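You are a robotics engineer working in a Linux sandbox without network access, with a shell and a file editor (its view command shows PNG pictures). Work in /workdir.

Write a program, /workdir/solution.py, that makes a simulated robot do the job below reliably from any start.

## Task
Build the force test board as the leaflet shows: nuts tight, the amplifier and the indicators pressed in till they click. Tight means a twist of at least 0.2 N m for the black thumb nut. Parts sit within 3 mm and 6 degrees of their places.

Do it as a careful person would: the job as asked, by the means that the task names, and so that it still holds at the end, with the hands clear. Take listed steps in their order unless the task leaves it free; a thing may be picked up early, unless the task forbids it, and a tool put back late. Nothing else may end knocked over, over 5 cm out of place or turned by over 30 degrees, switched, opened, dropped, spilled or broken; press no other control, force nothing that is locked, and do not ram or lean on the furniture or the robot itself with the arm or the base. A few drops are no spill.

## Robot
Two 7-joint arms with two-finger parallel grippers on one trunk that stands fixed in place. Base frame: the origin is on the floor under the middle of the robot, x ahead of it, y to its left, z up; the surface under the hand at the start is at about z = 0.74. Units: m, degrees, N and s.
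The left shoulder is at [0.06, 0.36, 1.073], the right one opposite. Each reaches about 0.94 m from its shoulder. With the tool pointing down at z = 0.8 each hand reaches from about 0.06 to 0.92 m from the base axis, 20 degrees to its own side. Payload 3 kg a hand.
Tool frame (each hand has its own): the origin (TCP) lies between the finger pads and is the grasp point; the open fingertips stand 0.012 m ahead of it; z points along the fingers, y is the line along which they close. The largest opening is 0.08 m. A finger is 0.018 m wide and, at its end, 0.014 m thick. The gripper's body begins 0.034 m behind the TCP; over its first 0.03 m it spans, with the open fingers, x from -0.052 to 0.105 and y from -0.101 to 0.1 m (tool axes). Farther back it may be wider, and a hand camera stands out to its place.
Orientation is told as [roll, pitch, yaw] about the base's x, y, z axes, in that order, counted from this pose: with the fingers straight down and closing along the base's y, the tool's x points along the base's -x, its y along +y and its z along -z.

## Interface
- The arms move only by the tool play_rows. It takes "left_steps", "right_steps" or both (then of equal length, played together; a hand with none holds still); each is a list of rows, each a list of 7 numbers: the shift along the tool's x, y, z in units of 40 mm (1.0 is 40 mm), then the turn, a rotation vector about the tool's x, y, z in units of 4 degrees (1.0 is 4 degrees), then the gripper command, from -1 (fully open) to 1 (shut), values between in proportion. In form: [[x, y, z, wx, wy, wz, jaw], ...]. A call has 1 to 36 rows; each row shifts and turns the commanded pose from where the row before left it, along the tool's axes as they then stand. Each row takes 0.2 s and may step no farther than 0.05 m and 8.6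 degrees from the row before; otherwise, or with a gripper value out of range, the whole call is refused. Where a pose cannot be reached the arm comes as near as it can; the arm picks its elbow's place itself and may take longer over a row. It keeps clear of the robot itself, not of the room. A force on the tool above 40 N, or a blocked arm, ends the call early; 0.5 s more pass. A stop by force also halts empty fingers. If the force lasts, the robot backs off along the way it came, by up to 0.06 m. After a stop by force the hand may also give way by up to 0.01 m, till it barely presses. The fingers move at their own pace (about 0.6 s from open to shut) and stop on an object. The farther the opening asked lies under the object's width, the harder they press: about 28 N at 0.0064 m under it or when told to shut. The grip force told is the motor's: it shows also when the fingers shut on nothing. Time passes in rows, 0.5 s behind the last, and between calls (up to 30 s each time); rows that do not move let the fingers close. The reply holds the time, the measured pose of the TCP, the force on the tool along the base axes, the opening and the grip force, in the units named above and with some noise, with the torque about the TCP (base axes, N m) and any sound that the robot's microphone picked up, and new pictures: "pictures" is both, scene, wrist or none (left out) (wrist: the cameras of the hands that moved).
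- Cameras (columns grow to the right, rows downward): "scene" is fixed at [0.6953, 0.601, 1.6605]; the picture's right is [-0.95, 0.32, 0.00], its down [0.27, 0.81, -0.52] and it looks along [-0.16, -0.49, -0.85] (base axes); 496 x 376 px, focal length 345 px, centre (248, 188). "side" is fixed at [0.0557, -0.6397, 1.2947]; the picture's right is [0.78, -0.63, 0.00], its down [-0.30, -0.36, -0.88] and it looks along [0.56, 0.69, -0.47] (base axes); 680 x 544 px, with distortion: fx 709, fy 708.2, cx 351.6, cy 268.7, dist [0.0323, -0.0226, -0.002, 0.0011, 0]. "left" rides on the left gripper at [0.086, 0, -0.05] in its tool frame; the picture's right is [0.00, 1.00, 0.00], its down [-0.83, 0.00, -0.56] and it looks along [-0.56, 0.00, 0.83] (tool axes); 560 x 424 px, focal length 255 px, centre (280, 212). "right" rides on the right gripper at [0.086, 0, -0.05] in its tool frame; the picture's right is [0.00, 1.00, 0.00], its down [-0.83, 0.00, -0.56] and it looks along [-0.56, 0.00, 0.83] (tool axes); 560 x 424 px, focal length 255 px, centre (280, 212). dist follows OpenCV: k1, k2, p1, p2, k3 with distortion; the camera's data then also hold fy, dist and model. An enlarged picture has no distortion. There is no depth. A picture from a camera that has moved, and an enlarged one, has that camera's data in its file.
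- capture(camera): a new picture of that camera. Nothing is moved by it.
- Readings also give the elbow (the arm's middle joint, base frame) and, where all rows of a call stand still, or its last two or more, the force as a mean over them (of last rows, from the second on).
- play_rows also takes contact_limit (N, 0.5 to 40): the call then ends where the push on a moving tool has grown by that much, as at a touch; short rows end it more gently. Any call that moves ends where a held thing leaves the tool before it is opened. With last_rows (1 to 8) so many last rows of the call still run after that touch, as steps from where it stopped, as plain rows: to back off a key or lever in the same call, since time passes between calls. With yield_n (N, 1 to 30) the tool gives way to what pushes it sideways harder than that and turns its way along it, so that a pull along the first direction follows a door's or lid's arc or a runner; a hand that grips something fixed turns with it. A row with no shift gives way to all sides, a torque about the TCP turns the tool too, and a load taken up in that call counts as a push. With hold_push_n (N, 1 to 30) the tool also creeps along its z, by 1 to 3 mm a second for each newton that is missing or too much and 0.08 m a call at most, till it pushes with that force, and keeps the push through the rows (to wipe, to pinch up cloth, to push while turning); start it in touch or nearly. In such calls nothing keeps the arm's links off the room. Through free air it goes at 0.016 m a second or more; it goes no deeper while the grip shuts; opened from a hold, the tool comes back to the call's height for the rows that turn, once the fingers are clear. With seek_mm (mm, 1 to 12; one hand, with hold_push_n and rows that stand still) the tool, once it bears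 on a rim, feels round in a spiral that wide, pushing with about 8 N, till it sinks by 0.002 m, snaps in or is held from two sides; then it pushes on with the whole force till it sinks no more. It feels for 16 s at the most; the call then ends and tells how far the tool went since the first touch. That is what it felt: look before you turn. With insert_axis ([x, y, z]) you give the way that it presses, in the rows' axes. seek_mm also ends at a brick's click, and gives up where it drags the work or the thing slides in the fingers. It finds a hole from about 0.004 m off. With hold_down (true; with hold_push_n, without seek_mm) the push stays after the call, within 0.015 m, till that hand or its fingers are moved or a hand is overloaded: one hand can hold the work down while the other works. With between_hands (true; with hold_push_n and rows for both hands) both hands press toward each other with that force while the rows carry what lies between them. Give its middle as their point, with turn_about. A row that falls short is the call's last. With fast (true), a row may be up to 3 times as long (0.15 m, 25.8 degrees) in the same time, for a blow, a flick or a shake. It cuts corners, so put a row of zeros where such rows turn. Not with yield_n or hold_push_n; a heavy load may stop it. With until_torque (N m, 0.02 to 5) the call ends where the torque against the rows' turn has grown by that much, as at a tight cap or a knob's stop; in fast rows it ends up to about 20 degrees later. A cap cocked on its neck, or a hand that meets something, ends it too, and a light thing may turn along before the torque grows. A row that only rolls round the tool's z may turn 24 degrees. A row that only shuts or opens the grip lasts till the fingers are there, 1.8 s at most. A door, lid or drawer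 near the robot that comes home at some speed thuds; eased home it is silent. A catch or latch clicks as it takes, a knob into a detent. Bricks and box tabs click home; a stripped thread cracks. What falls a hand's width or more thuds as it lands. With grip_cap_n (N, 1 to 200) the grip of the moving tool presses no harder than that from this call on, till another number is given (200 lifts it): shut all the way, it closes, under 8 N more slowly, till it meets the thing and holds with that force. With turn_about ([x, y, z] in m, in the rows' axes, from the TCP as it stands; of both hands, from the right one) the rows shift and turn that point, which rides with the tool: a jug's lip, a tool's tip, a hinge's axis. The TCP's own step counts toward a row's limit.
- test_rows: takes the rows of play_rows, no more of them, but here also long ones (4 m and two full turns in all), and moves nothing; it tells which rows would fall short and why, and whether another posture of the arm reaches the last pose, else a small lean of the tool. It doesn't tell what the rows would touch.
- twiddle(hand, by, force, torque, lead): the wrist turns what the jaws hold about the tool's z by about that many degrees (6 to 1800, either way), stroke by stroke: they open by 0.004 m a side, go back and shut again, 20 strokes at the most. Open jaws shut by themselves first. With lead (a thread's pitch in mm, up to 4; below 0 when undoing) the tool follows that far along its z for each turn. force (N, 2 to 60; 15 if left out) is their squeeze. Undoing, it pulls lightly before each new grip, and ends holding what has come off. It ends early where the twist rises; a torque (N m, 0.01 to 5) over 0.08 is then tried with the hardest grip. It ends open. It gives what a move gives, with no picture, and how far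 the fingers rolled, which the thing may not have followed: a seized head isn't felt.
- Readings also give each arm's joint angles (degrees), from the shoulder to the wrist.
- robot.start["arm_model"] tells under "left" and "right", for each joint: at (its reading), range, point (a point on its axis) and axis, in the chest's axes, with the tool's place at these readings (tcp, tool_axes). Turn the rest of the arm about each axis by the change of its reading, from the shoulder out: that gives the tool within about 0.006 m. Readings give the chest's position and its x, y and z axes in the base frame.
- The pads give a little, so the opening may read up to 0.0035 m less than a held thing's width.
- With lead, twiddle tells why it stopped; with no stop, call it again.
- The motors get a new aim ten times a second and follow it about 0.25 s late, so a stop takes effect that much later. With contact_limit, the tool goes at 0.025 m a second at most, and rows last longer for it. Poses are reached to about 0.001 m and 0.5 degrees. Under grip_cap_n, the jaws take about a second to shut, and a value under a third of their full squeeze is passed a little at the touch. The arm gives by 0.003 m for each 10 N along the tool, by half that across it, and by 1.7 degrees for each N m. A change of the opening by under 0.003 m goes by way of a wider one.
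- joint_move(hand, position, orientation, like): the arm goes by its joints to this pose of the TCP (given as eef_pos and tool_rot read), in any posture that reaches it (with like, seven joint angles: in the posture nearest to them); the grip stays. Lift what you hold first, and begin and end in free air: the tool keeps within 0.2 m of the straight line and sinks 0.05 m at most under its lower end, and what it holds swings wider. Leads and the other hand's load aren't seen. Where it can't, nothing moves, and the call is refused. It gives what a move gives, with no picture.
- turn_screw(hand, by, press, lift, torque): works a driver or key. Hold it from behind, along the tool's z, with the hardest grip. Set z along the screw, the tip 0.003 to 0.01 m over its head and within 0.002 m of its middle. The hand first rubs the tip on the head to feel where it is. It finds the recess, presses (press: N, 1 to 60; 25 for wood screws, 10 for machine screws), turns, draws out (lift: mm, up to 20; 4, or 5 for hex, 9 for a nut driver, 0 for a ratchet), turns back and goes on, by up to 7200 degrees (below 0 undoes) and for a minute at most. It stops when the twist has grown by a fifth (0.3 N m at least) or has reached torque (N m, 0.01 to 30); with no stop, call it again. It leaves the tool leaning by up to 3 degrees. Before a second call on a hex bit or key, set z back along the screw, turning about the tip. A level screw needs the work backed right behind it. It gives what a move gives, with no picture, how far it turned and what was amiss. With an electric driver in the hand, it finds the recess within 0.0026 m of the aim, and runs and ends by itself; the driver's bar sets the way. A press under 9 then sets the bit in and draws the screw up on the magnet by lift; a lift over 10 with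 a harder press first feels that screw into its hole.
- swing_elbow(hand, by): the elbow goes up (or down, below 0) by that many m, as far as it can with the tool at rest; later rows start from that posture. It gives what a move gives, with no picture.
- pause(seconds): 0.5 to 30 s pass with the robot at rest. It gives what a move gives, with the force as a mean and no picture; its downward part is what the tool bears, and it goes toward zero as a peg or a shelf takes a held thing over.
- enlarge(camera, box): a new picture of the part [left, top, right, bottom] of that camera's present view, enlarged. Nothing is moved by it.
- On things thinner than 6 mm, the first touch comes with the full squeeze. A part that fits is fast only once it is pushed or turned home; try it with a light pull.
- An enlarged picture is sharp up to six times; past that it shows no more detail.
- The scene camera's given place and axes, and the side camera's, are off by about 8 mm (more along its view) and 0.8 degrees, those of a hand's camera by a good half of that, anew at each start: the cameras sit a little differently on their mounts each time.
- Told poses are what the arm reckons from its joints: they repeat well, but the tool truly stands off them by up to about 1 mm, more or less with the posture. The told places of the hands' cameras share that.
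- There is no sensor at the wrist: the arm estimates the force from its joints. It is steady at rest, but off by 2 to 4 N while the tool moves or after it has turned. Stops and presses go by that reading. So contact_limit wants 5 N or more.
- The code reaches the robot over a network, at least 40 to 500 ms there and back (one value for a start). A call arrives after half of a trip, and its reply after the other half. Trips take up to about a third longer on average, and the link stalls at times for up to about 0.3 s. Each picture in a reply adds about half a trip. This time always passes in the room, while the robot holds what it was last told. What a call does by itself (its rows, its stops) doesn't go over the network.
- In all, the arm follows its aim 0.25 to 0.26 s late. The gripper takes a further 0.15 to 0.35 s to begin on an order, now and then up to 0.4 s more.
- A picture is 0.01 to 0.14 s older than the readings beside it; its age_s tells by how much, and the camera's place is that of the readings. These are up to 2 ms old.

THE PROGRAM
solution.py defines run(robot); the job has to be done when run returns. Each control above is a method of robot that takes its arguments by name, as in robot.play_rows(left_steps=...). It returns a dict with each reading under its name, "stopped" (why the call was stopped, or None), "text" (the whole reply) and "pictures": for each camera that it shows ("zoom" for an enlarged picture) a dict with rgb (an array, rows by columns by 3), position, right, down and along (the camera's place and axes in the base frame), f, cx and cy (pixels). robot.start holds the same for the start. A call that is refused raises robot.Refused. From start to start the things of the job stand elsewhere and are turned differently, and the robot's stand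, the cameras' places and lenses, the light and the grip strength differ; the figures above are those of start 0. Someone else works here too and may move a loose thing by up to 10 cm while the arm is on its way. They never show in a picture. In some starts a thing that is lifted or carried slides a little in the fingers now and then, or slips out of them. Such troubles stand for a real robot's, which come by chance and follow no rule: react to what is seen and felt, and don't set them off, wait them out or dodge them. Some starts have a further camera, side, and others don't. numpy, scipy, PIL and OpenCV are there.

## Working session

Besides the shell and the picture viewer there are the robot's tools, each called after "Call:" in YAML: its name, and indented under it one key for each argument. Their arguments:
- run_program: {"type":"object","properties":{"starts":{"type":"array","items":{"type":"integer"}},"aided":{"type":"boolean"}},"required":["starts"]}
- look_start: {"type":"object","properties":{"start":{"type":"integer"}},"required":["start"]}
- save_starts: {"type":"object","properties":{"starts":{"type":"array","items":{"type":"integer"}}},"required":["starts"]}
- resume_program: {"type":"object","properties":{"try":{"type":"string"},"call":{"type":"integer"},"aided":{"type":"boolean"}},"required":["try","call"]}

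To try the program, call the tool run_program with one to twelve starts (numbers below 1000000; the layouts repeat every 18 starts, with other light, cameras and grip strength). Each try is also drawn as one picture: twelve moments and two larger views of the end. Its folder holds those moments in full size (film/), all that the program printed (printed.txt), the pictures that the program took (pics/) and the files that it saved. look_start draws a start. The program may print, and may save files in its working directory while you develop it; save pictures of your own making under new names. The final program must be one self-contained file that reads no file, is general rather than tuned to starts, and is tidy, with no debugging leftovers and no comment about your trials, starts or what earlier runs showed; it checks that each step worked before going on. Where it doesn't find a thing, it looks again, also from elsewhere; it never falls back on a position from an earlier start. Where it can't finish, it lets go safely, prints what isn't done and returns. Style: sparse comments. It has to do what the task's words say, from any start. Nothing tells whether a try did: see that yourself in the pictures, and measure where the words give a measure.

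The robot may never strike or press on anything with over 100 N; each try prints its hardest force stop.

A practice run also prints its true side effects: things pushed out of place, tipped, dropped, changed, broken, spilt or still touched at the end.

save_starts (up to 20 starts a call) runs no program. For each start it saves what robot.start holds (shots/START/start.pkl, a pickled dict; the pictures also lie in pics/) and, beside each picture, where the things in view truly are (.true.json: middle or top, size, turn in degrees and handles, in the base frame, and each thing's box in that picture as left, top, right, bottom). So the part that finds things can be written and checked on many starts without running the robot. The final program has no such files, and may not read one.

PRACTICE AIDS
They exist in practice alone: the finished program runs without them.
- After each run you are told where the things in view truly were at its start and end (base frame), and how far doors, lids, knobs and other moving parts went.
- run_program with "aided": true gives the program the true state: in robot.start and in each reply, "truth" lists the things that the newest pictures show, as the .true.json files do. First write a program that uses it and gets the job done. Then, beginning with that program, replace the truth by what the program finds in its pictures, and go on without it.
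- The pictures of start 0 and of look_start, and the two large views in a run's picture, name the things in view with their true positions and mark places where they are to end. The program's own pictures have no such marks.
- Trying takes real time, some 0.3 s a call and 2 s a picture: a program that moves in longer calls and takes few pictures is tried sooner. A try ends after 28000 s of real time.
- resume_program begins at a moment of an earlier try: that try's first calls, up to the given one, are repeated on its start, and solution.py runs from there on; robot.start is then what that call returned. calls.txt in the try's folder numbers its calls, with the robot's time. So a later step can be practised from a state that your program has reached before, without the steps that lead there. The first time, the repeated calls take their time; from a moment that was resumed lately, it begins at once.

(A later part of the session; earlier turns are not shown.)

```bash
cd /workdir && ls -la . src dev && wc -l src/*.py && cat src/a_core.py
```

```text
.:
total 72
drwxr-xr-x  9 agent agent  4096 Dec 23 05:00 .
drwxr-xr-x 22 root  root   4096 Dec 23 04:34 ..
drwxr-xr-x  2 agent agent  4096 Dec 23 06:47 dev
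drwxr-xr-x  2 agent agent  4096 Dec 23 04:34 pics
drwxr-xr-x 24 agent agent  4096 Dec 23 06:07 runs
drwxr-xr-x 24 agent agent  4096 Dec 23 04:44 shots
-rw-r--r--  1 agent agent 29225 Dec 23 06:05 solution.py
drwxr-xr-x  2 agent agent  4096 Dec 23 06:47 src
drwxr-xr-x  3 agent agent  4096 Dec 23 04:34 start0
drwxr-xr-x  2 agent agent  4096 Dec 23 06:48 tmp

dev:
total 96
drwxr-xr-x 2 agent agent 4096 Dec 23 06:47 .
drwxr-xr-x 9 agent agent 4096 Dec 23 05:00 ..
-rw-r--r-- 1 agent agent 1859 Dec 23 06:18 data.py
-rw-r--r-- 1 agent agent 1144 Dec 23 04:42 ex1.py
-rw-r--r-- 1 agent agent 1684 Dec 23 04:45 ex2.py
-rw-r--r-- 1 agent agent 2632 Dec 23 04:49 ex3.py
-rw-r--r-- 1 agent agent 2303 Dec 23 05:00 ex4.py
-rw-r--r-- 1 agent agent 4368 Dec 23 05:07 ex5.py
-rw-r--r-- 1 agent agent 4855 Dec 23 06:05 ex6.py
-rw-r--r-- 1 agent agent 2308 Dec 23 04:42 exlib.py
-rw-r--r-- 1 agent agent  483 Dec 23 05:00 log.py
-rw-r--r-- 1 agent agent  838 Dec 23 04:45 pic.py
-rw-r--r-- 1 agent agent 1137 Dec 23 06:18 t_cal.py
-rw-r--r-- 1 agent agent 1570 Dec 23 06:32 t_col.py
-rw-r--r-- 1 agent agent 2437 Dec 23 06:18 t_dim.py
-rw-r--r-- 1 agent agent 1553 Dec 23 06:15 t_fing.py
-rw-r--r-- 1 agent agent 1627 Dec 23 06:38 t_leaf.py
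-rw-r--r-- 1 agent agent 1309 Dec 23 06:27 t_nap.py
-rw-r--r-- 1 agent agent  994 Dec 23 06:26 t_ortho.py
-rw-r--r-- 1 agent agent 1807 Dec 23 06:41 t_part.py
-rw-r--r-- 1 agent agent 2458 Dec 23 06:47 t_plan.py
-rw-r--r-- 1 agent agent 1780 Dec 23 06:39 t_sur.py

src:
total 64
drwxr-xr-x 2 agent agent  4096 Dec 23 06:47 .
drwxr-xr-x 9 agent agent  4096 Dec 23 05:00 ..
-rw-r--r-- 1 agent agent 11793 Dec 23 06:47 a_core.py
-rw-r--r-- 1 agent agent  5725 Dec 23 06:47 b_shapes.py
-rw-r--r-- 1 agent agent  9274 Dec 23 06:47 c_fit.py
-rw-r--r-- 1 agent agent  7686 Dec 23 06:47 d_world.py
-rw-r--r-- 1 agent agent  8148 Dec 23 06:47 e_see.py
-rw-r--r-- 1 agent agent  6731 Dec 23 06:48 f_plan.py
  314 src/a_core.py
  108 src/b_shapes.py
  167 src/c_fit.py
  147 src/d_world.py
  163 src/e_see.py
  110 src/f_plan.py
 1009 total
"""Builds the force test board: finds the parts with the hand cameras and fits them in the leaflet's order."""
import itertools
from collections import namedtuple
from functools import cached_property, lru_cache

import cv2
import numpy as np
from scipy import ndimage, sparse
from scipy.optimize import least_squares
from scipy.spatial.transform import Rotation

MM = 0.001
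EX, EY, UP = np.eye(3)
TOOL_DOWN = np.diag([-1.0, 1.0, -1.0])
FINGERTIP = 12 * MM
PICTURE_SIZE = np.array([560.0, 424.0])


class Trouble(Exception):
    """A step did not work out."""


# ---------------------------------------------------------------- geometry

def vec(*values):
    return np.array(values, float)


def norm(v):
    return np.linalg.norm(v, axis=-1)


def dot(a, b):
    return (a * b).sum(-1)


def unit(v):
    return v / np.maximum(norm(v), 1e-12)[..., None]


def square_to(v, axis):
    """The direction nearest to v that is square to the axis."""
    return unit(v - dot(v, axis)[..., None] * axis)


def rotation(rotvec):
    return cv2.Rodrigues(np.asarray(rotvec, float))[0]


def turn(axis, degrees):
    return rotation(np.asarray(axis) * np.radians(degrees))


def angle(a, b):
    return np.degrees(np.arccos(np.clip(dot(unit(a), unit(b)), -1, 1)))


def angle_apart(a, b):
    return np.degrees(np.arccos(np.clip(((a * b).sum((-2, -1)) - 1) / 2, -1, 1)))


def swing(a, b):
    """The shortest rotation vector that takes direction a to direction b."""
    axis = np.cross(a, b)
    if norm(axis) < 1e-9:
        axis = np.cross(a, EX if abs(a[0]) < 0.9 else EY)
    return unit(axis) * np.radians(angle(a, b))


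def heading(v):
    return float(np.degrees(np.arctan2(v[1], v[0])))


def wrap(degrees, about=0.0):
    return (degrees - about + 180) % 360 - 180 + about


class Pose(namedtuple("Pose", "p R")):
    """A place and its axes, or an array of them."""

    @staticmethod
    def stack(poses):
        return Pose(np.array([q.p for q in poses]), np.array([q.R for q in poses]))

    def take(self, index):
        return Pose(self.p[index], self.R[index])

    def __matmul__(self, other):
        return Pose(self.p + (self.R @ other.p[..., None])[..., 0], self.R @ other.R)

    def inverse(self):
        return Pose(-(self.p[..., None, :] @ self.R)[..., 0, :], self.R.swapaxes(-1, -2))

    def map(self, points):
        return (self.p if self.p.ndim == 1 else self.p[..., None, :]) + np.asarray(points) @ self.R.swapaxes(-1, -2)

    def shifted(self, by):
        return Pose(self.p + by, self.R)

    def at_height(self, z):
        return Pose(vec(self.p[0], self.p[1], z), self.R)

    @property
    def axis(self):
        return self.R[..., 2]


def at(x, y, z, R=np.eye(3)):
    return Pose(vec(x, y, z) * MM, R)


def tool_axes(yaw=0.0, pitch=0.0):
    return turn(UP, yaw) @ turn(EY, pitch) @ TOOL_DOWN


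def lean_and_yaw(R):
    lean = swing(-UP, R[:, 2])
    return lean, heading(-(rotation(-lean) @ R)[:, 0])


# ---------------------------------------------------------------- pictures

CAMERA = Pose(vec(0.086, 0, -0.05), turn(EY, -34.19) @ turn(UP, 90))


def seat(mount):
    return CAMERA @ Pose(mount[:3], rotation(mount[3:]))


class View:
    """A hand camera's picture, taken with the tool at tcp; mount corrects the camera's seat on the hand."""

    def __init__(self, picture, tcp, mount):
        shrink = 0.5 if picture["f"] > 800 else 1.0
        self.rgb = cv2.resize(np.uint8(picture["rgb"]), None, fx=shrink, fy=shrink, interpolation=cv2.INTER_AREA)
        self.f = float(picture["f"]) * shrink
        self.centre = vec(picture["cx"], picture["cy"]) * shrink - 0.5
        u, _, vt = np.linalg.svd(np.array([picture[k] for k in ("right", "down", "along")], float).T)
        self.tool = Pose(np.array(tcp, float), u @ vt @ CAMERA.R.T)
        self.remount(mount)

    def remount(self, mount):
        self.eye = self.tool @ seat(mount)

    @cached_property
    def edges(self):
        return Edges(self.rgb)

    def project(self, points):
        local = (np.asarray(points) - self.eye.p) @ self.eye.R
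        return self.centre + self.f * local[..., :2] / np.maximum(local[..., 2:], 1e-3)

    def rays(self, pixels):
        flat = (np.asarray(pixels, float) - self.centre) / self.f
        return unit(np.concatenate([flat, np.ones_like(flat[..., :1])], -1) @ self.eye.R.T)

    def on_level(self, pixels, z):
        rays = self.rays(pixels)
        return self.eye.p + rays * (z - self.eye.p[2]) / np.minimum(rays[..., 2:], -1e-3)

    def scale(self, point):
        """Pixels to the metre at that point."""
        return self.f / max(float((point - self.eye.p) @ self.eye.axis), 1e-3)

    def inside(self, pixels, margin=0.0):
        size = np.array(self.rgb.shape[1::-1]) - 1
        return np.all((pixels >= margin) & (pixels <= size - margin), axis=-1)


def sample(image, pixels):
    pixels = np.asarray(pixels, np.float32)
    shape = pixels.shape[:-1]
    grid = pixels.reshape(-1, shape[-1], 2)
    values = cv2.remap(image, grid[..., 0], grid[..., 1], cv2.INTER_LINEAR, borderMode=cv2.BORDER_REPLICATE)
    return values.reshape(shape + image.shape[2:])


# ---------------------------------------------------------------- arms

Posture = namedtuple("Posture", "stretch wrist roll bend spin")


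class Arm:
    UPPER, FORE, FORE_SKEW, WRIST_OFFSET, HAND = 0.3266, 0.3928, np.radians(12.1), 0.088, 0.207

    def __init__(self, robot, side):
        self.robot, self.side = robot, side
        self.sign = 1 if side == "left" else -1
        chest = Pose(np.array(robot.start["chest position"], float), np.array(robot.start["chest axes"], float).T)
        self.shoulder = chest.map(robot.start["arm_model"][side]["point"][0])
        self.mount = np.zeros(6)
        self.focal = robot.start["pictures"][side]["f"]
        self.jaw, self.parked = -1.0, False
        self.read(robot.start)
        self.aim = self.pose

    def read(self, reply):
        self.reply = reply
        turned = Rotation.from_euler("xyz", reply[self.side + "_tool_rot"], degrees=True).as_matrix()
        self.pose = Pose(np.array(reply[self.side + "_eef_pos"], float), turned @ TOOL_DOWN)
        self.force = np.array(reply[self.side + "_ft_force"], float)
        self.width = float(reply[self.side + "_width"])
        return reply

    def azimuth(self, point):
        return heading(point - self.shoulder)

    def posture(self, pose):
        """Where the wrist and the elbow go for that tool pose, with the elbow up."""
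        z = pose.axis
        fore = unit((pose.p - self.shoulder) * vec(1, 1, 0)) - 0.3 * UP
        for _ in range(4):
            out = square_to(fore, z)
            wrist = pose.p - self.HAND * z - self.WRIST_OFFSET * out
            length, along = norm(wrist - self.shoulder), unit(wrist - self.shoulder)
            above = square_to(UP, along)
            d = np.minimum(length, self.UPPER + self.FORE)[..., None]
            dip = np.arccos(np.clip((d * d + self.FORE ** 2 - self.UPPER ** 2) / (2 * d * self.FORE), -1, 1))
            fore = along * np.cos(dip + self.FORE_SKEW) - above * np.sin(dip + self.FORE_SKEW)
        spin = np.degrees(np.arctan2(dot(out, pose.R[..., 1]), -dot(out, pose.R[..., 0])))
        return Posture(length / (self.UPPER + self.FORE), wrist, angle(np.cross(fore, z), np.cross(above, along)),
                       angle(fore, z), wrap(-self.sign * spin, -45))

    def strain(self, pose):
        """0 for a pose at ease, more toward the joints' limits, infinite past them."""
        q = self.posture(pose)
        near = np.stack([(q.stretch - 0.88) / 0.1, (0.45 - q.stretch) / 0.09, (q.roll - 60) / 40, (35 - q.bend) / 21,
                         (q.bend - 130) / 20, (np.abs(q.spin + 45) - 115) / 35])
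        return np.where(near.max(0) < 1, (np.maximum(near, 0) ** 2).sum(0), np.inf)

    def travel_time(self, pose):
        spin = np.abs(self.posture(pose).spin - self.posture(self.aim).spin)
        return np.maximum(norm(pose.p - self.aim.p) / 0.24, np.maximum(spin, angle_apart(pose.R, self.aim.R)) / 40)

    def between(self, a, b, step=0.048, turn_step=8.3):
        """Poses from a to b, turning the way that the last joint allows."""
        (lean_a, yaw_a), (lean_b, yaw_b) = lean_and_yaw(a.R), lean_and_yaw(b.R)
        expected = (self.azimuth(b.p) - self.azimuth(a.p)
                    + self.sign * (self.posture(b).spin - self.posture(a).spin))
        twist = wrap(yaw_b - yaw_a, expected)
        sweep = np.hypot(twist, np.degrees(norm(lean_b - lean_a)))
        count = int(max(1, np.ceil(norm(b.p - a.p) / step), np.ceil(sweep / turn_step)))
        while True:
            poses = [Pose(a.p + t * (b.p - a.p), rotation(lean_a + t * (lean_b - lean_a)) @ tool_axes(yaw_a + t * twist))
                     for t in np.linspace(0, 1, count + 1)]
            if all(angle_apart(u.R, v.R) < 8.5 for u, v in zip(poses, poses[1:])):
                return poses[1:]
            count += 1

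    def rows(self, poses):
        rows, last = [], self.aim
        for pose in poses:
            change = last.inverse() @ pose
            spin = Rotation.from_matrix(change.R).as_rotvec(degrees=True)
            rows.append([float(v) for v in (*change.p / 0.04, *spin / 4, self.jaw)])
            last = pose
        return rows

    def play(self, poses, **options):
        """Plays poses as rows; False if the arm was stopped on the way."""
        for first in range(0, len(poses), 36):
            chunk = poses[first:first + 36]
            self.read(self.robot.play_rows(**{self.side + "_steps": self.rows(chunk)}, **options))
            self.arrived(chunk[-1])
            if self.reply["stopped"]:
                return False
        return True

    def arrived(self, goal):
        """Keeps track of the commanded pose, which the arm follows only to within its dead band."""
        slip = self.pose.p - goal.p
        twist = Rotation.from_matrix(self.pose.R @ goal.R.T).as_rotvec()
        if self.reply["stopped"] or norm(slip) > 2 * MM or norm(twist) > np.radians(1.2):
            self.aim = self.pose
        else:
            self.aim = Pose(goal.p + 0.2 * slip, rotation(0.2 * twist) @ goal.R)

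    def move(self, *goals, step=0.048, **options):
        poses, last = [], self.aim
        for goal in goals:
            poses += self.between(last, goal, step)
            last = goal
        return self.play(poses + [last] * 2, **options)

    def hold(self, rows=1, **options):
        return self.play([self.aim] * rows, **options)

    def set_opening(self, width):
        self.jaw = float(np.clip(1 - width / 0.04, -1, 1))

    def grip(self, width):
        self.set_opening(width)
        self.hold()

    def heard(self, sound):
        return sound in self.reply["text"].lower()

    def look(self):
        reply = self.robot.capture(camera=self.side)
        return View(reply["pictures"][self.side], reply[self.side + "_eef_pos"], self.mount)

    def zoom(self, points, margin):
        """An enlarged picture that holds these points with that margin (m) round them."""
        eye = self.pose @ seat(self.mount)
        local = eye.inverse().map(np.reshape(points, (-1, 3)))
        depth = np.maximum(local[:, 2:], 0.02)
        pixels = PICTURE_SIZE / 2 + self.focal * local[:, :2] / depth
        pad = self.focal * margin * np.hypot(1, local[:, :2] / depth) / depth
        low, high = (pixels - pad).min(0), (pixels + pad).max(0)
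        size = PICTURE_SIZE * np.clip(((high - low) / PICTURE_SIZE).max(), 1 / 6, 1)
        corner = np.clip((low + high - size) / 2, 0, PICTURE_SIZE - size)
        box = [float(v) for v in (*corner, *(corner + size))]
        reply = self.robot.enlarge(camera=self.side, box=box)
        return View(reply["pictures"]["zoom"], reply[self.side + "_eef_pos"], self.mount)
```

```bash
cd /workdir && cat src/b_shapes.py src/c_fit.py
```

```text
# ---------------------------------------------------------------- shapes (given in mm)

def spokes(count, shift=0.0):
    a = (np.arange(count) + shift) * 2 * np.pi / count
    return np.stack([np.cos(a), np.sin(a), 0 * a], 1)


def rim(radius, z, face, centre=(0, 0), hole=False, count=None):
    """A round edge of a flat face that looks up (1) or down (-1); with face 0, a line round a barrel."""
    out = spokes(count or int(12 + radius))
    flat = 0 * out + face * UP if face else out
    return out * radius + vec(*centre, z), np.cross(UP, out), flat, flat if hole else out


def barrel(radius, heights, centre=(0, 0), count=20):
    points = np.concatenate([spokes(count) * radius + vec(*centre, z) for z in heights])
    before, after = (np.tile(spokes(count, shift), (len(heights), 1)) for shift in (-0.5, 0.5))
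    return points, 0 * points, before, after


def dome(radius, z, height, count=20):
    def ball(lift, shift):
        return np.concatenate([spokes(count, shift) * np.cos(a) + UP * np.sin(a)
                               for a in np.radians(np.arange(5) * 18 + 9 + lift)])
    size = vec(radius, radius, height)
    points = np.tile(ball(0, 0) * size + z * UP, (2, 1))
    return (points, 0 * points, unit(np.concatenate([ball(0, -0.5), ball(-9, 0)]) / size),
            unit(np.concatenate([ball(0, 0.5), ball(9, 0)]) / size))


def block(half, z=0.0, spacing=5.0, top_only=False):
    rows = []
    for k, a, b in itertools.product(range(3), (-1, 1), (-1, 1)):
        along, u, v = np.roll(np.eye(3), -k, 0)
        if top_only and (a * u + b * v)[2] <= 0:
            continue
        count = max(1, int(2 * half[k] / spacing))
        for t in (np.arange(count) + 0.5) * 2 / count - 1:
            rows.append(((t * along + a * u + b * v) * half + z * UP, along, a * u, b * v))
    return tuple(np.array(column) for column in zip(*rows))


def strokes(face, *lines, count=6):
    """Straight edges that show from the side that face points to."""
    a, b = np.repeat(np.array(lines, float), count, 0).transpose(1, 0, 2)
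    t = np.resize((np.arange(count) + 0.5) / count, len(a))[:, None]
    face = np.tile(face, (len(a), 1))
    return a + t * (b - a), unit(b - a), face, face


def washer(radius, half, bore):
    return (rim(radius, half, 1), rim(radius, -half, -1), barrel(radius, (-half / 2, half / 2)),
            rim(bore, half, 1, hole=True), rim(bore, -half, -1, hole=True))


class Shape:
    """Short pieces of a thing's edges, each between two faces; plates hide what lies behind them."""

    def __init__(self, *groups, plates=()):
        points, self.along, self.before, self.after = (np.concatenate(column) for column in zip(*groups))
        self.points = points * MM
        self.smooth = ~self.along.any(1)
        self.bulge = unit(self.before + self.after) * self.smooth[:, None]
        self.plates = [(z * MM, vec(x, y) * MM, power) for z, x, y, power in plates]

    def visible(self, eyes):
        a, b = (eyes @ n.T > (n * self.points).sum(1) for n in (self.before, self.after))
        which, piece = np.nonzero(np.where(self.smooth, a != b, a | b))
        for z, half, power in self.plates:
            point = self.points[piece]
            sight = eyes[which] - point
            t = (z - point[:, 2]) / (sight[:, 2] + 1e-12)
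            hit = (point[:, :2] + t[:, None] * sight[:, :2]) / half
            free = (t < 1e-4) | ((hit ** power).sum(1) > 1)
            which, piece = which[free], piece[free]
        return which, piece


STUDS = [(0, -95), (0, 95)]
LAMP_HOLES = [(-12, 0), (-12, 54), (12, 27), (12, -27), (-12, -54)]
PINS = [(0, -15), (0, 15)]

OPEN_PADS_SHAPE = Shape(*(strokes(unit(CAMERA.p), [(9, 41 * s, 9.9), (9, 51 * s, 9.9)],
                                  [(-8.4, 41 * s, -5.2), (-8.4, 47 * s, -5.2)], [(9, 42 * s, -5.2), (9, 48 * s, -5.2)],
                                  [(9, 49.3 * s, -4), (9, 49.3 * s, 9)], [(-7.5, 48 * s, -5.2), (8, 48 * s, -5.2)])
                          for s in (-1, 1)))
PANEL_SHAPE = Shape(block((27.4, 119.9, 4), spacing=10),
                    *(rim(4.6, 4, 1, c, hole=True) for c in STUDS),
                    *(rim(4.05, 4, 1, c, hole=True) for c in LAMP_HOLES))
BASE_SHAPE = Shape(block((39.6, 124.7, 1), -1, spacing=10, top_only=True),
                   block((12, 26, 4), 4, spacing=4, top_only=True),
                   *(rim(3.6, 8, 1, c, hole=True, count=10) for c in PINS),
                   *(barrel(3.8, range(38, 60, 3), c) for c in STUDS))
DAMPER_SHAPE = Shape(*washer(18.9, 4.5, 4.5))
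CELL_SHAPE = Shape(*washer(17, 7.5, 4.5), rim(17, 3.9, 0), rim(17, -3.9, 0))
SPACER_SHAPE = Shape(*washer(11.9, 4.1, 4.5))
NUT_SHAPE = Shape(rim(13.7, 6.65, 1), rim(13.7, -2.6, -1), barrel(13.7, (-0.5, 4.5)), rim(4.4, 6.65, 1, hole=True),
                  rim(9, -6.8, -1), barrel(9, [-5]), rim(4.4, -6.8, -1, hole=True), plates=[(-2.6, 13.7, 13.7, 2)])
LAMP_SHAPE = Shape(dome(6.9, 6.4, 5), barrel(6.9, (-2.5, -0.5, 1.5, 3.5, 5.4)), rim(6.9, -3.5, -1),
                   barrel(3.6, (-9, -7, -5)), rim(2.4, -11, -1, count=10), plates=[(-3.5, 6.9, 6.9, 2)])
AMPLIFIER_SHAPE = Shape(block((14.4, 25.2, 8.75), 3.75, spacing=4), *(barrel(2.8, (-10.5, -8.5, -6.5), c) for c in PINS),
                        *(rim(2.2, -12.5, -1, c, count=8) for c in PINS), plates=[(-5, 14.4, 25.2, 20)])
LEAFLET_SHAPE = Shape(strokes(-EX, [(0, -210, 4.5), (0, 210, 4.5)], *([(0, y, 4.5), (0, y, 120)] for y in (-210, 210)),
                              *([(0, -185, z), (0, -12, z)] for z in (19, 29.5, 69, 79)),
                              *([(0, y, 19), (0, y, 79)] for y in (-188, -8.5)), count=12),
                      *([a @ turn(EY, 90) for a in rim(9, 0, 1, (49.5, y))] for y in (-170.5, -31)))


# ---------------------------------------------------------------- fitting shapes to the edges in pictures

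class Edges:
    """The sharp edges of a picture, looked up by place and direction."""
    BINS = 8

    def __init__(self, rgb):
        r, g, b = cv2.split(np.log(rgb.astype(np.float32) + 40))
        xx = xy = yy = 0
        for channel, blur in (((r + g + b) / 3, 1.0), (0.8 * (r - g), 1.4), (0.6 * (b - (r + g) / 2), 1.4)):
            channel = cv2.GaussianBlur(channel, (0, 0), blur)
            gx, gy = (cv2.Scharr(channel, cv2.CV_32F, *d, scale=1 / 32) for d in ((1, 0), (0, 1)))
            xx, xy, yy = xx + gx * gx, xy + gx * gy, yy + gy * gy
        size = np.sqrt((xx + yy) / 2 + np.hypot((xx - yy) / 2, xy))
        way = 0.5 * np.arctan2(2 * xy, xx - yy)
        floor = max(2.0 * float(np.median(size)), 0.006)
        size = np.maximum(size - 0.7 * cv2.GaussianBlur(size, (0, 0), 3), 0)
        gx, gy = (np.int16(np.minimum(size / floor, 300) * 100 * f(way)) for f in (np.cos, np.sin))
        found = cv2.Canny(gx, gy, 100, 180, L2gradient=True)
        _, labels, stats, _ = cv2.connectedComponentsWithStats(found)
        rows, columns = np.nonzero((found > 0) & (stats[:, cv2.CC_STAT_AREA] >= 8)[labels])
        way, peak = way[rows, columns], size[rows, columns]
        self.pixels = np.zeros((len(rows) + 1, 2))
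        self.strength = np.append(np.minimum(1, peak / (2.5 * floor)), 0)
        if len(rows):
            pixels, across = np.stack([columns, rows], 1), np.stack([np.cos(way), np.sin(way)], 1)
            low, high = (ndimage.map_coordinates(size, (pixels + s * across).T[::-1], order=1) for s in (-1, 1))
            offset = np.clip(0.5 * (high - low) / np.maximum(2 * peak - low - high, 1e-6), -0.7, 0.7)
            self.pixels[:-1] = pixels + offset[:, None] * across
        self.nearest = np.full((self.BINS, *size.shape), len(rows), np.min_scalar_type(len(rows)))
        for k in range(self.BINS):
            chosen = np.flatnonzero(np.cos(2 * (way - k * np.pi / self.BINS)) > 0.7)
            if len(chosen):
                blank = np.ones(size.shape, np.uint8)
                blank[rows[chosen], columns[chosen]] = 0
                _, label = cv2.distanceTransformWithLabels(blank, cv2.DIST_L2, 5, labelType=cv2.DIST_LABEL_PIXEL)
                self.nearest[k] = chosen[label - 1]

    def match(self, pixels, across):
        k = np.rint(np.arctan2(across[:, 1], across[:, 0]) * self.BINS / np.pi).astype(int) % self.BINS
        index = self.nearest[k, np.rint(pixels[:, 1]).astype(int), np.rint(pixels[:, 0]).astype(int)]
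        return self.pixels[index], self.strength[index]


Matches = namedtuple("Matches", "which piece lever normal seen miss gap weight strength")


def matches(shape, view, p, R):
    """For each visible piece of the shape at each of the poses, the nearest like edge in the picture."""
    which, piece = shape.visible(np.einsum("nji,nj->ni", R, view.eye.p - p))
    to_eye = (view.eye.R.T @ R)[which]
    lever = np.einsum("nij,nj->ni", to_eye, shape.points[piece])
    point = lever + ((p - view.eye.p) @ view.eye.R)[which]
    pixels = view.centre + view.f * point[:, :2] / np.maximum(point[:, 2:], 1e-3)
    keep = view.inside(pixels, 2)
    which, piece, to_eye, lever, point, pixels = (a[keep] for a in (which, piece, to_eye, lever, point, pixels))
    smooth, sight = shape.smooth[piece], unit(point)
    way = np.einsum("nij,nj->ni", to_eye, (shape.along + shape.bulge)[piece])
    normal = np.where(smooth[:, None], way - sight * (way * sight).sum(1, keepdims=True), np.cross(sight, way))
    weight = norm(normal)
    normal = unit(normal)
    seen, strength = view.edges.match(pixels, normal)
    gap = (seen - pixels) * point[:, 2:] / view.f
    return Matches(which, piece, lever, normal, seen, (gap * normal[:, :2]).sum(1),
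                   np.maximum(np.hypot(*gap.T) - 0.7 * point[:, 2] / view.f, 0), weight, strength)


def stiffness(shift, spin, frame=np.eye(3)):
    """How firmly a fit keeps to its first pose, from the leeway (mm, degrees) along the frame's axes."""
    leeway = np.concatenate([np.broadcast_to(shift, 3) * MM, np.radians(np.broadcast_to(spin, 3))])
    axes = np.kron(np.eye(2), frame)
    return axes @ np.diag(leeway ** -2.0) @ axes.T


Fit = namedtuple("Fit", "pose score")


def fit(shape, views, poses, firm, reach=5.0, fine=0.35):
    """Pulls each first pose onto the edges that lie within reach (mm); gives the best fits first."""
    p, R = Pose.stack(poses)
    first_p, first_R = p, R
    widths = np.concatenate([np.geomspace(reach, fine, 9), [fine] * 4]) * MM
    for step, width in enumerate(widths):
        count = len(p)
        normal, pull = np.zeros((count, 6, 6)), np.zeros((count, 6))
        support, total = np.zeros(count), np.full(count, 3.0)
        for view in views:
            m = matches(shape, view, p, R)
            weight = m.weight * m.strength / (1 + (m.gap / width) ** 2) ** 2
            rows = np.hstack([m.normal @ view.eye.R.T, np.cross(m.lever, m.normal) @ view.eye.R.T])
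            gather = sparse.csr_matrix((weight, (m.which, np.arange(len(weight)))), (count, len(weight)))
            normal += (gather @ (rows[:, :, None] * rows[:, None]).reshape(-1, 36)).reshape(-1, 6, 6)
            pull += gather @ (rows * m.miss[:, None])
            support += np.bincount(m.which, weight, count)
            total += np.bincount(m.which, m.weight, count)
        strayed = np.hstack([p - first_p, Rotation.from_matrix(R @ first_R.transpose(0, 2, 1)).as_rotvec()])
        score = support / total
        if step == len(widths) - 1:
            return [Fit(Pose(p[k], R[k]), float(score[k])) for k in np.argsort(-score)]
        noise = (2 * width) ** 2
        change = np.linalg.solve(normal / noise + firm + stiffness(width / MM * 2, 20),
                                 (pull / noise - strayed @ firm)[..., None])[..., 0]
        p, R = p + change[:, :3], Rotation.from_rotvec(change[:, 3:]).as_matrix() @ R
        if step >= 2:
            keep = np.argsort(-score)[:max(12, int(0.62 * count))]
            p, R, first_p, first_R = p[keep], R[keep], first_p[keep], first_R[keep]


# ---------------------------------------------------------------- finding the panel, truing a camera

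def find_panel(view, top):
    """The panel, known by its pattern of seven holes, if it lies flat with its top near that height."""
    grey = cv2.GaussianBlur(np.log(view.rgb.mean(2, dtype=np.float32) + 20), (0, 0), 0.8)
    disc = cv2.getStructuringElement(cv2.MORPH_ELLIPSE, (19, 19))
    dark = cv2.morphologyEx(grey, cv2.MORPH_BLACKHAT, disc)
    _, _, stats, centres = cv2.connectedComponentsWithStats(np.uint8(dark > 0.35))
    spots = view.on_level(centres[1:], top)
    sizes = np.sqrt(stats[1:, cv2.CC_STAT_AREA]) / [view.scale(spot) for spot in spots]
    spots = spots[(sizes > 3 * MM) & (sizes < 12 * MM)]
    pattern = np.array([(*hole, 0) for hole in STUDS + LAMP_HOLES]) * MM
    span = norm(pattern[1] - pattern[0])
    best = None
    for a, b in itertools.permutations(spots, 2):
        if abs(norm(b - a) / span - 1) < 0.06:
            pose = Pose((a + b) / 2, turn(UP, heading(b - a) - 90))
            misses = norm(pose.map(pattern * norm(b - a) / span)[:, None] - spots).min(1)
            if misses.max() < 3.5 * MM and (best is None or misses.sum() < best[0]):
                best = misses.sum(), pose.shifted(-4 * MM * UP)


def edge_pairs(shape, view, pose, spread):
    """The shape's points and the edge pixels that they fall on, if the view shows it near that pose."""
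    tries = [pose.shifted(spread * MM * way) for way in (*spokes(6), UP, -UP, 0 * UP)]
    best = fit(shape, [view], tries, stiffness(3 * spread, spread / 3), reach=spread, fine=0.5)[0]
    m = matches(shape, view, best.pose.p[None], best.pose.R[None])
    good = (m.gap < 0.8 * MM) & (m.strength > 0)
    if best.score < 0.5 or good.sum() < 40:
        return []
    return [(view, shape.points[m.piece[good]], m.seen[good], unit(m.normal[good, :2]))]


def calibrate(views, panel, own_view):
    """The camera's true seat on the hand and the panel's pose, from views of the panel and of the open fingers."""
    def panel_at(x):
        return Pose(panel.p + x[6:9], rotation(x[9] * UP) @ panel.R)

    def misses(x):
        rows = [0.1 * x[:6] / vec(*[5 * MM] * 3, *[0.01] * 3)]
        for view, points, seen, across in pairs:
            view.remount(x[:6])
            pose, trust = (view.tool, 4.0) if view is own_view else (panel_at(x), 1.0)
            rows.append(trust * ((view.project(pose.map(points)) - seen) * across).sum(1) / view.scale(pose.p) / MM)
        return np.concatenate(rows)

    pairs = [pair for view in views for pair in edge_pairs(PANEL_SHAPE, view, panel, 6)]
    if len(pairs) < 3:
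        raise Trouble("the panel shows in too few views")
    x = least_squares(misses, np.zeros(10), loss="soft_l1", f_scale=0.5, x_scale=MM).x
    own_view.remount(x[:6])
    pairs += edge_pairs(OPEN_PADS_SHAPE, own_view, own_view.tool, 2)
    x = least_squares(misses, x, loss="soft_l1", f_scale=0.5, x_scale=MM).x
    if np.percentile(np.abs(misses(x)), 85) > 1.8:
        raise Trouble("the views of the panel don't agree")
    return x[:6], panel_at(x)
```

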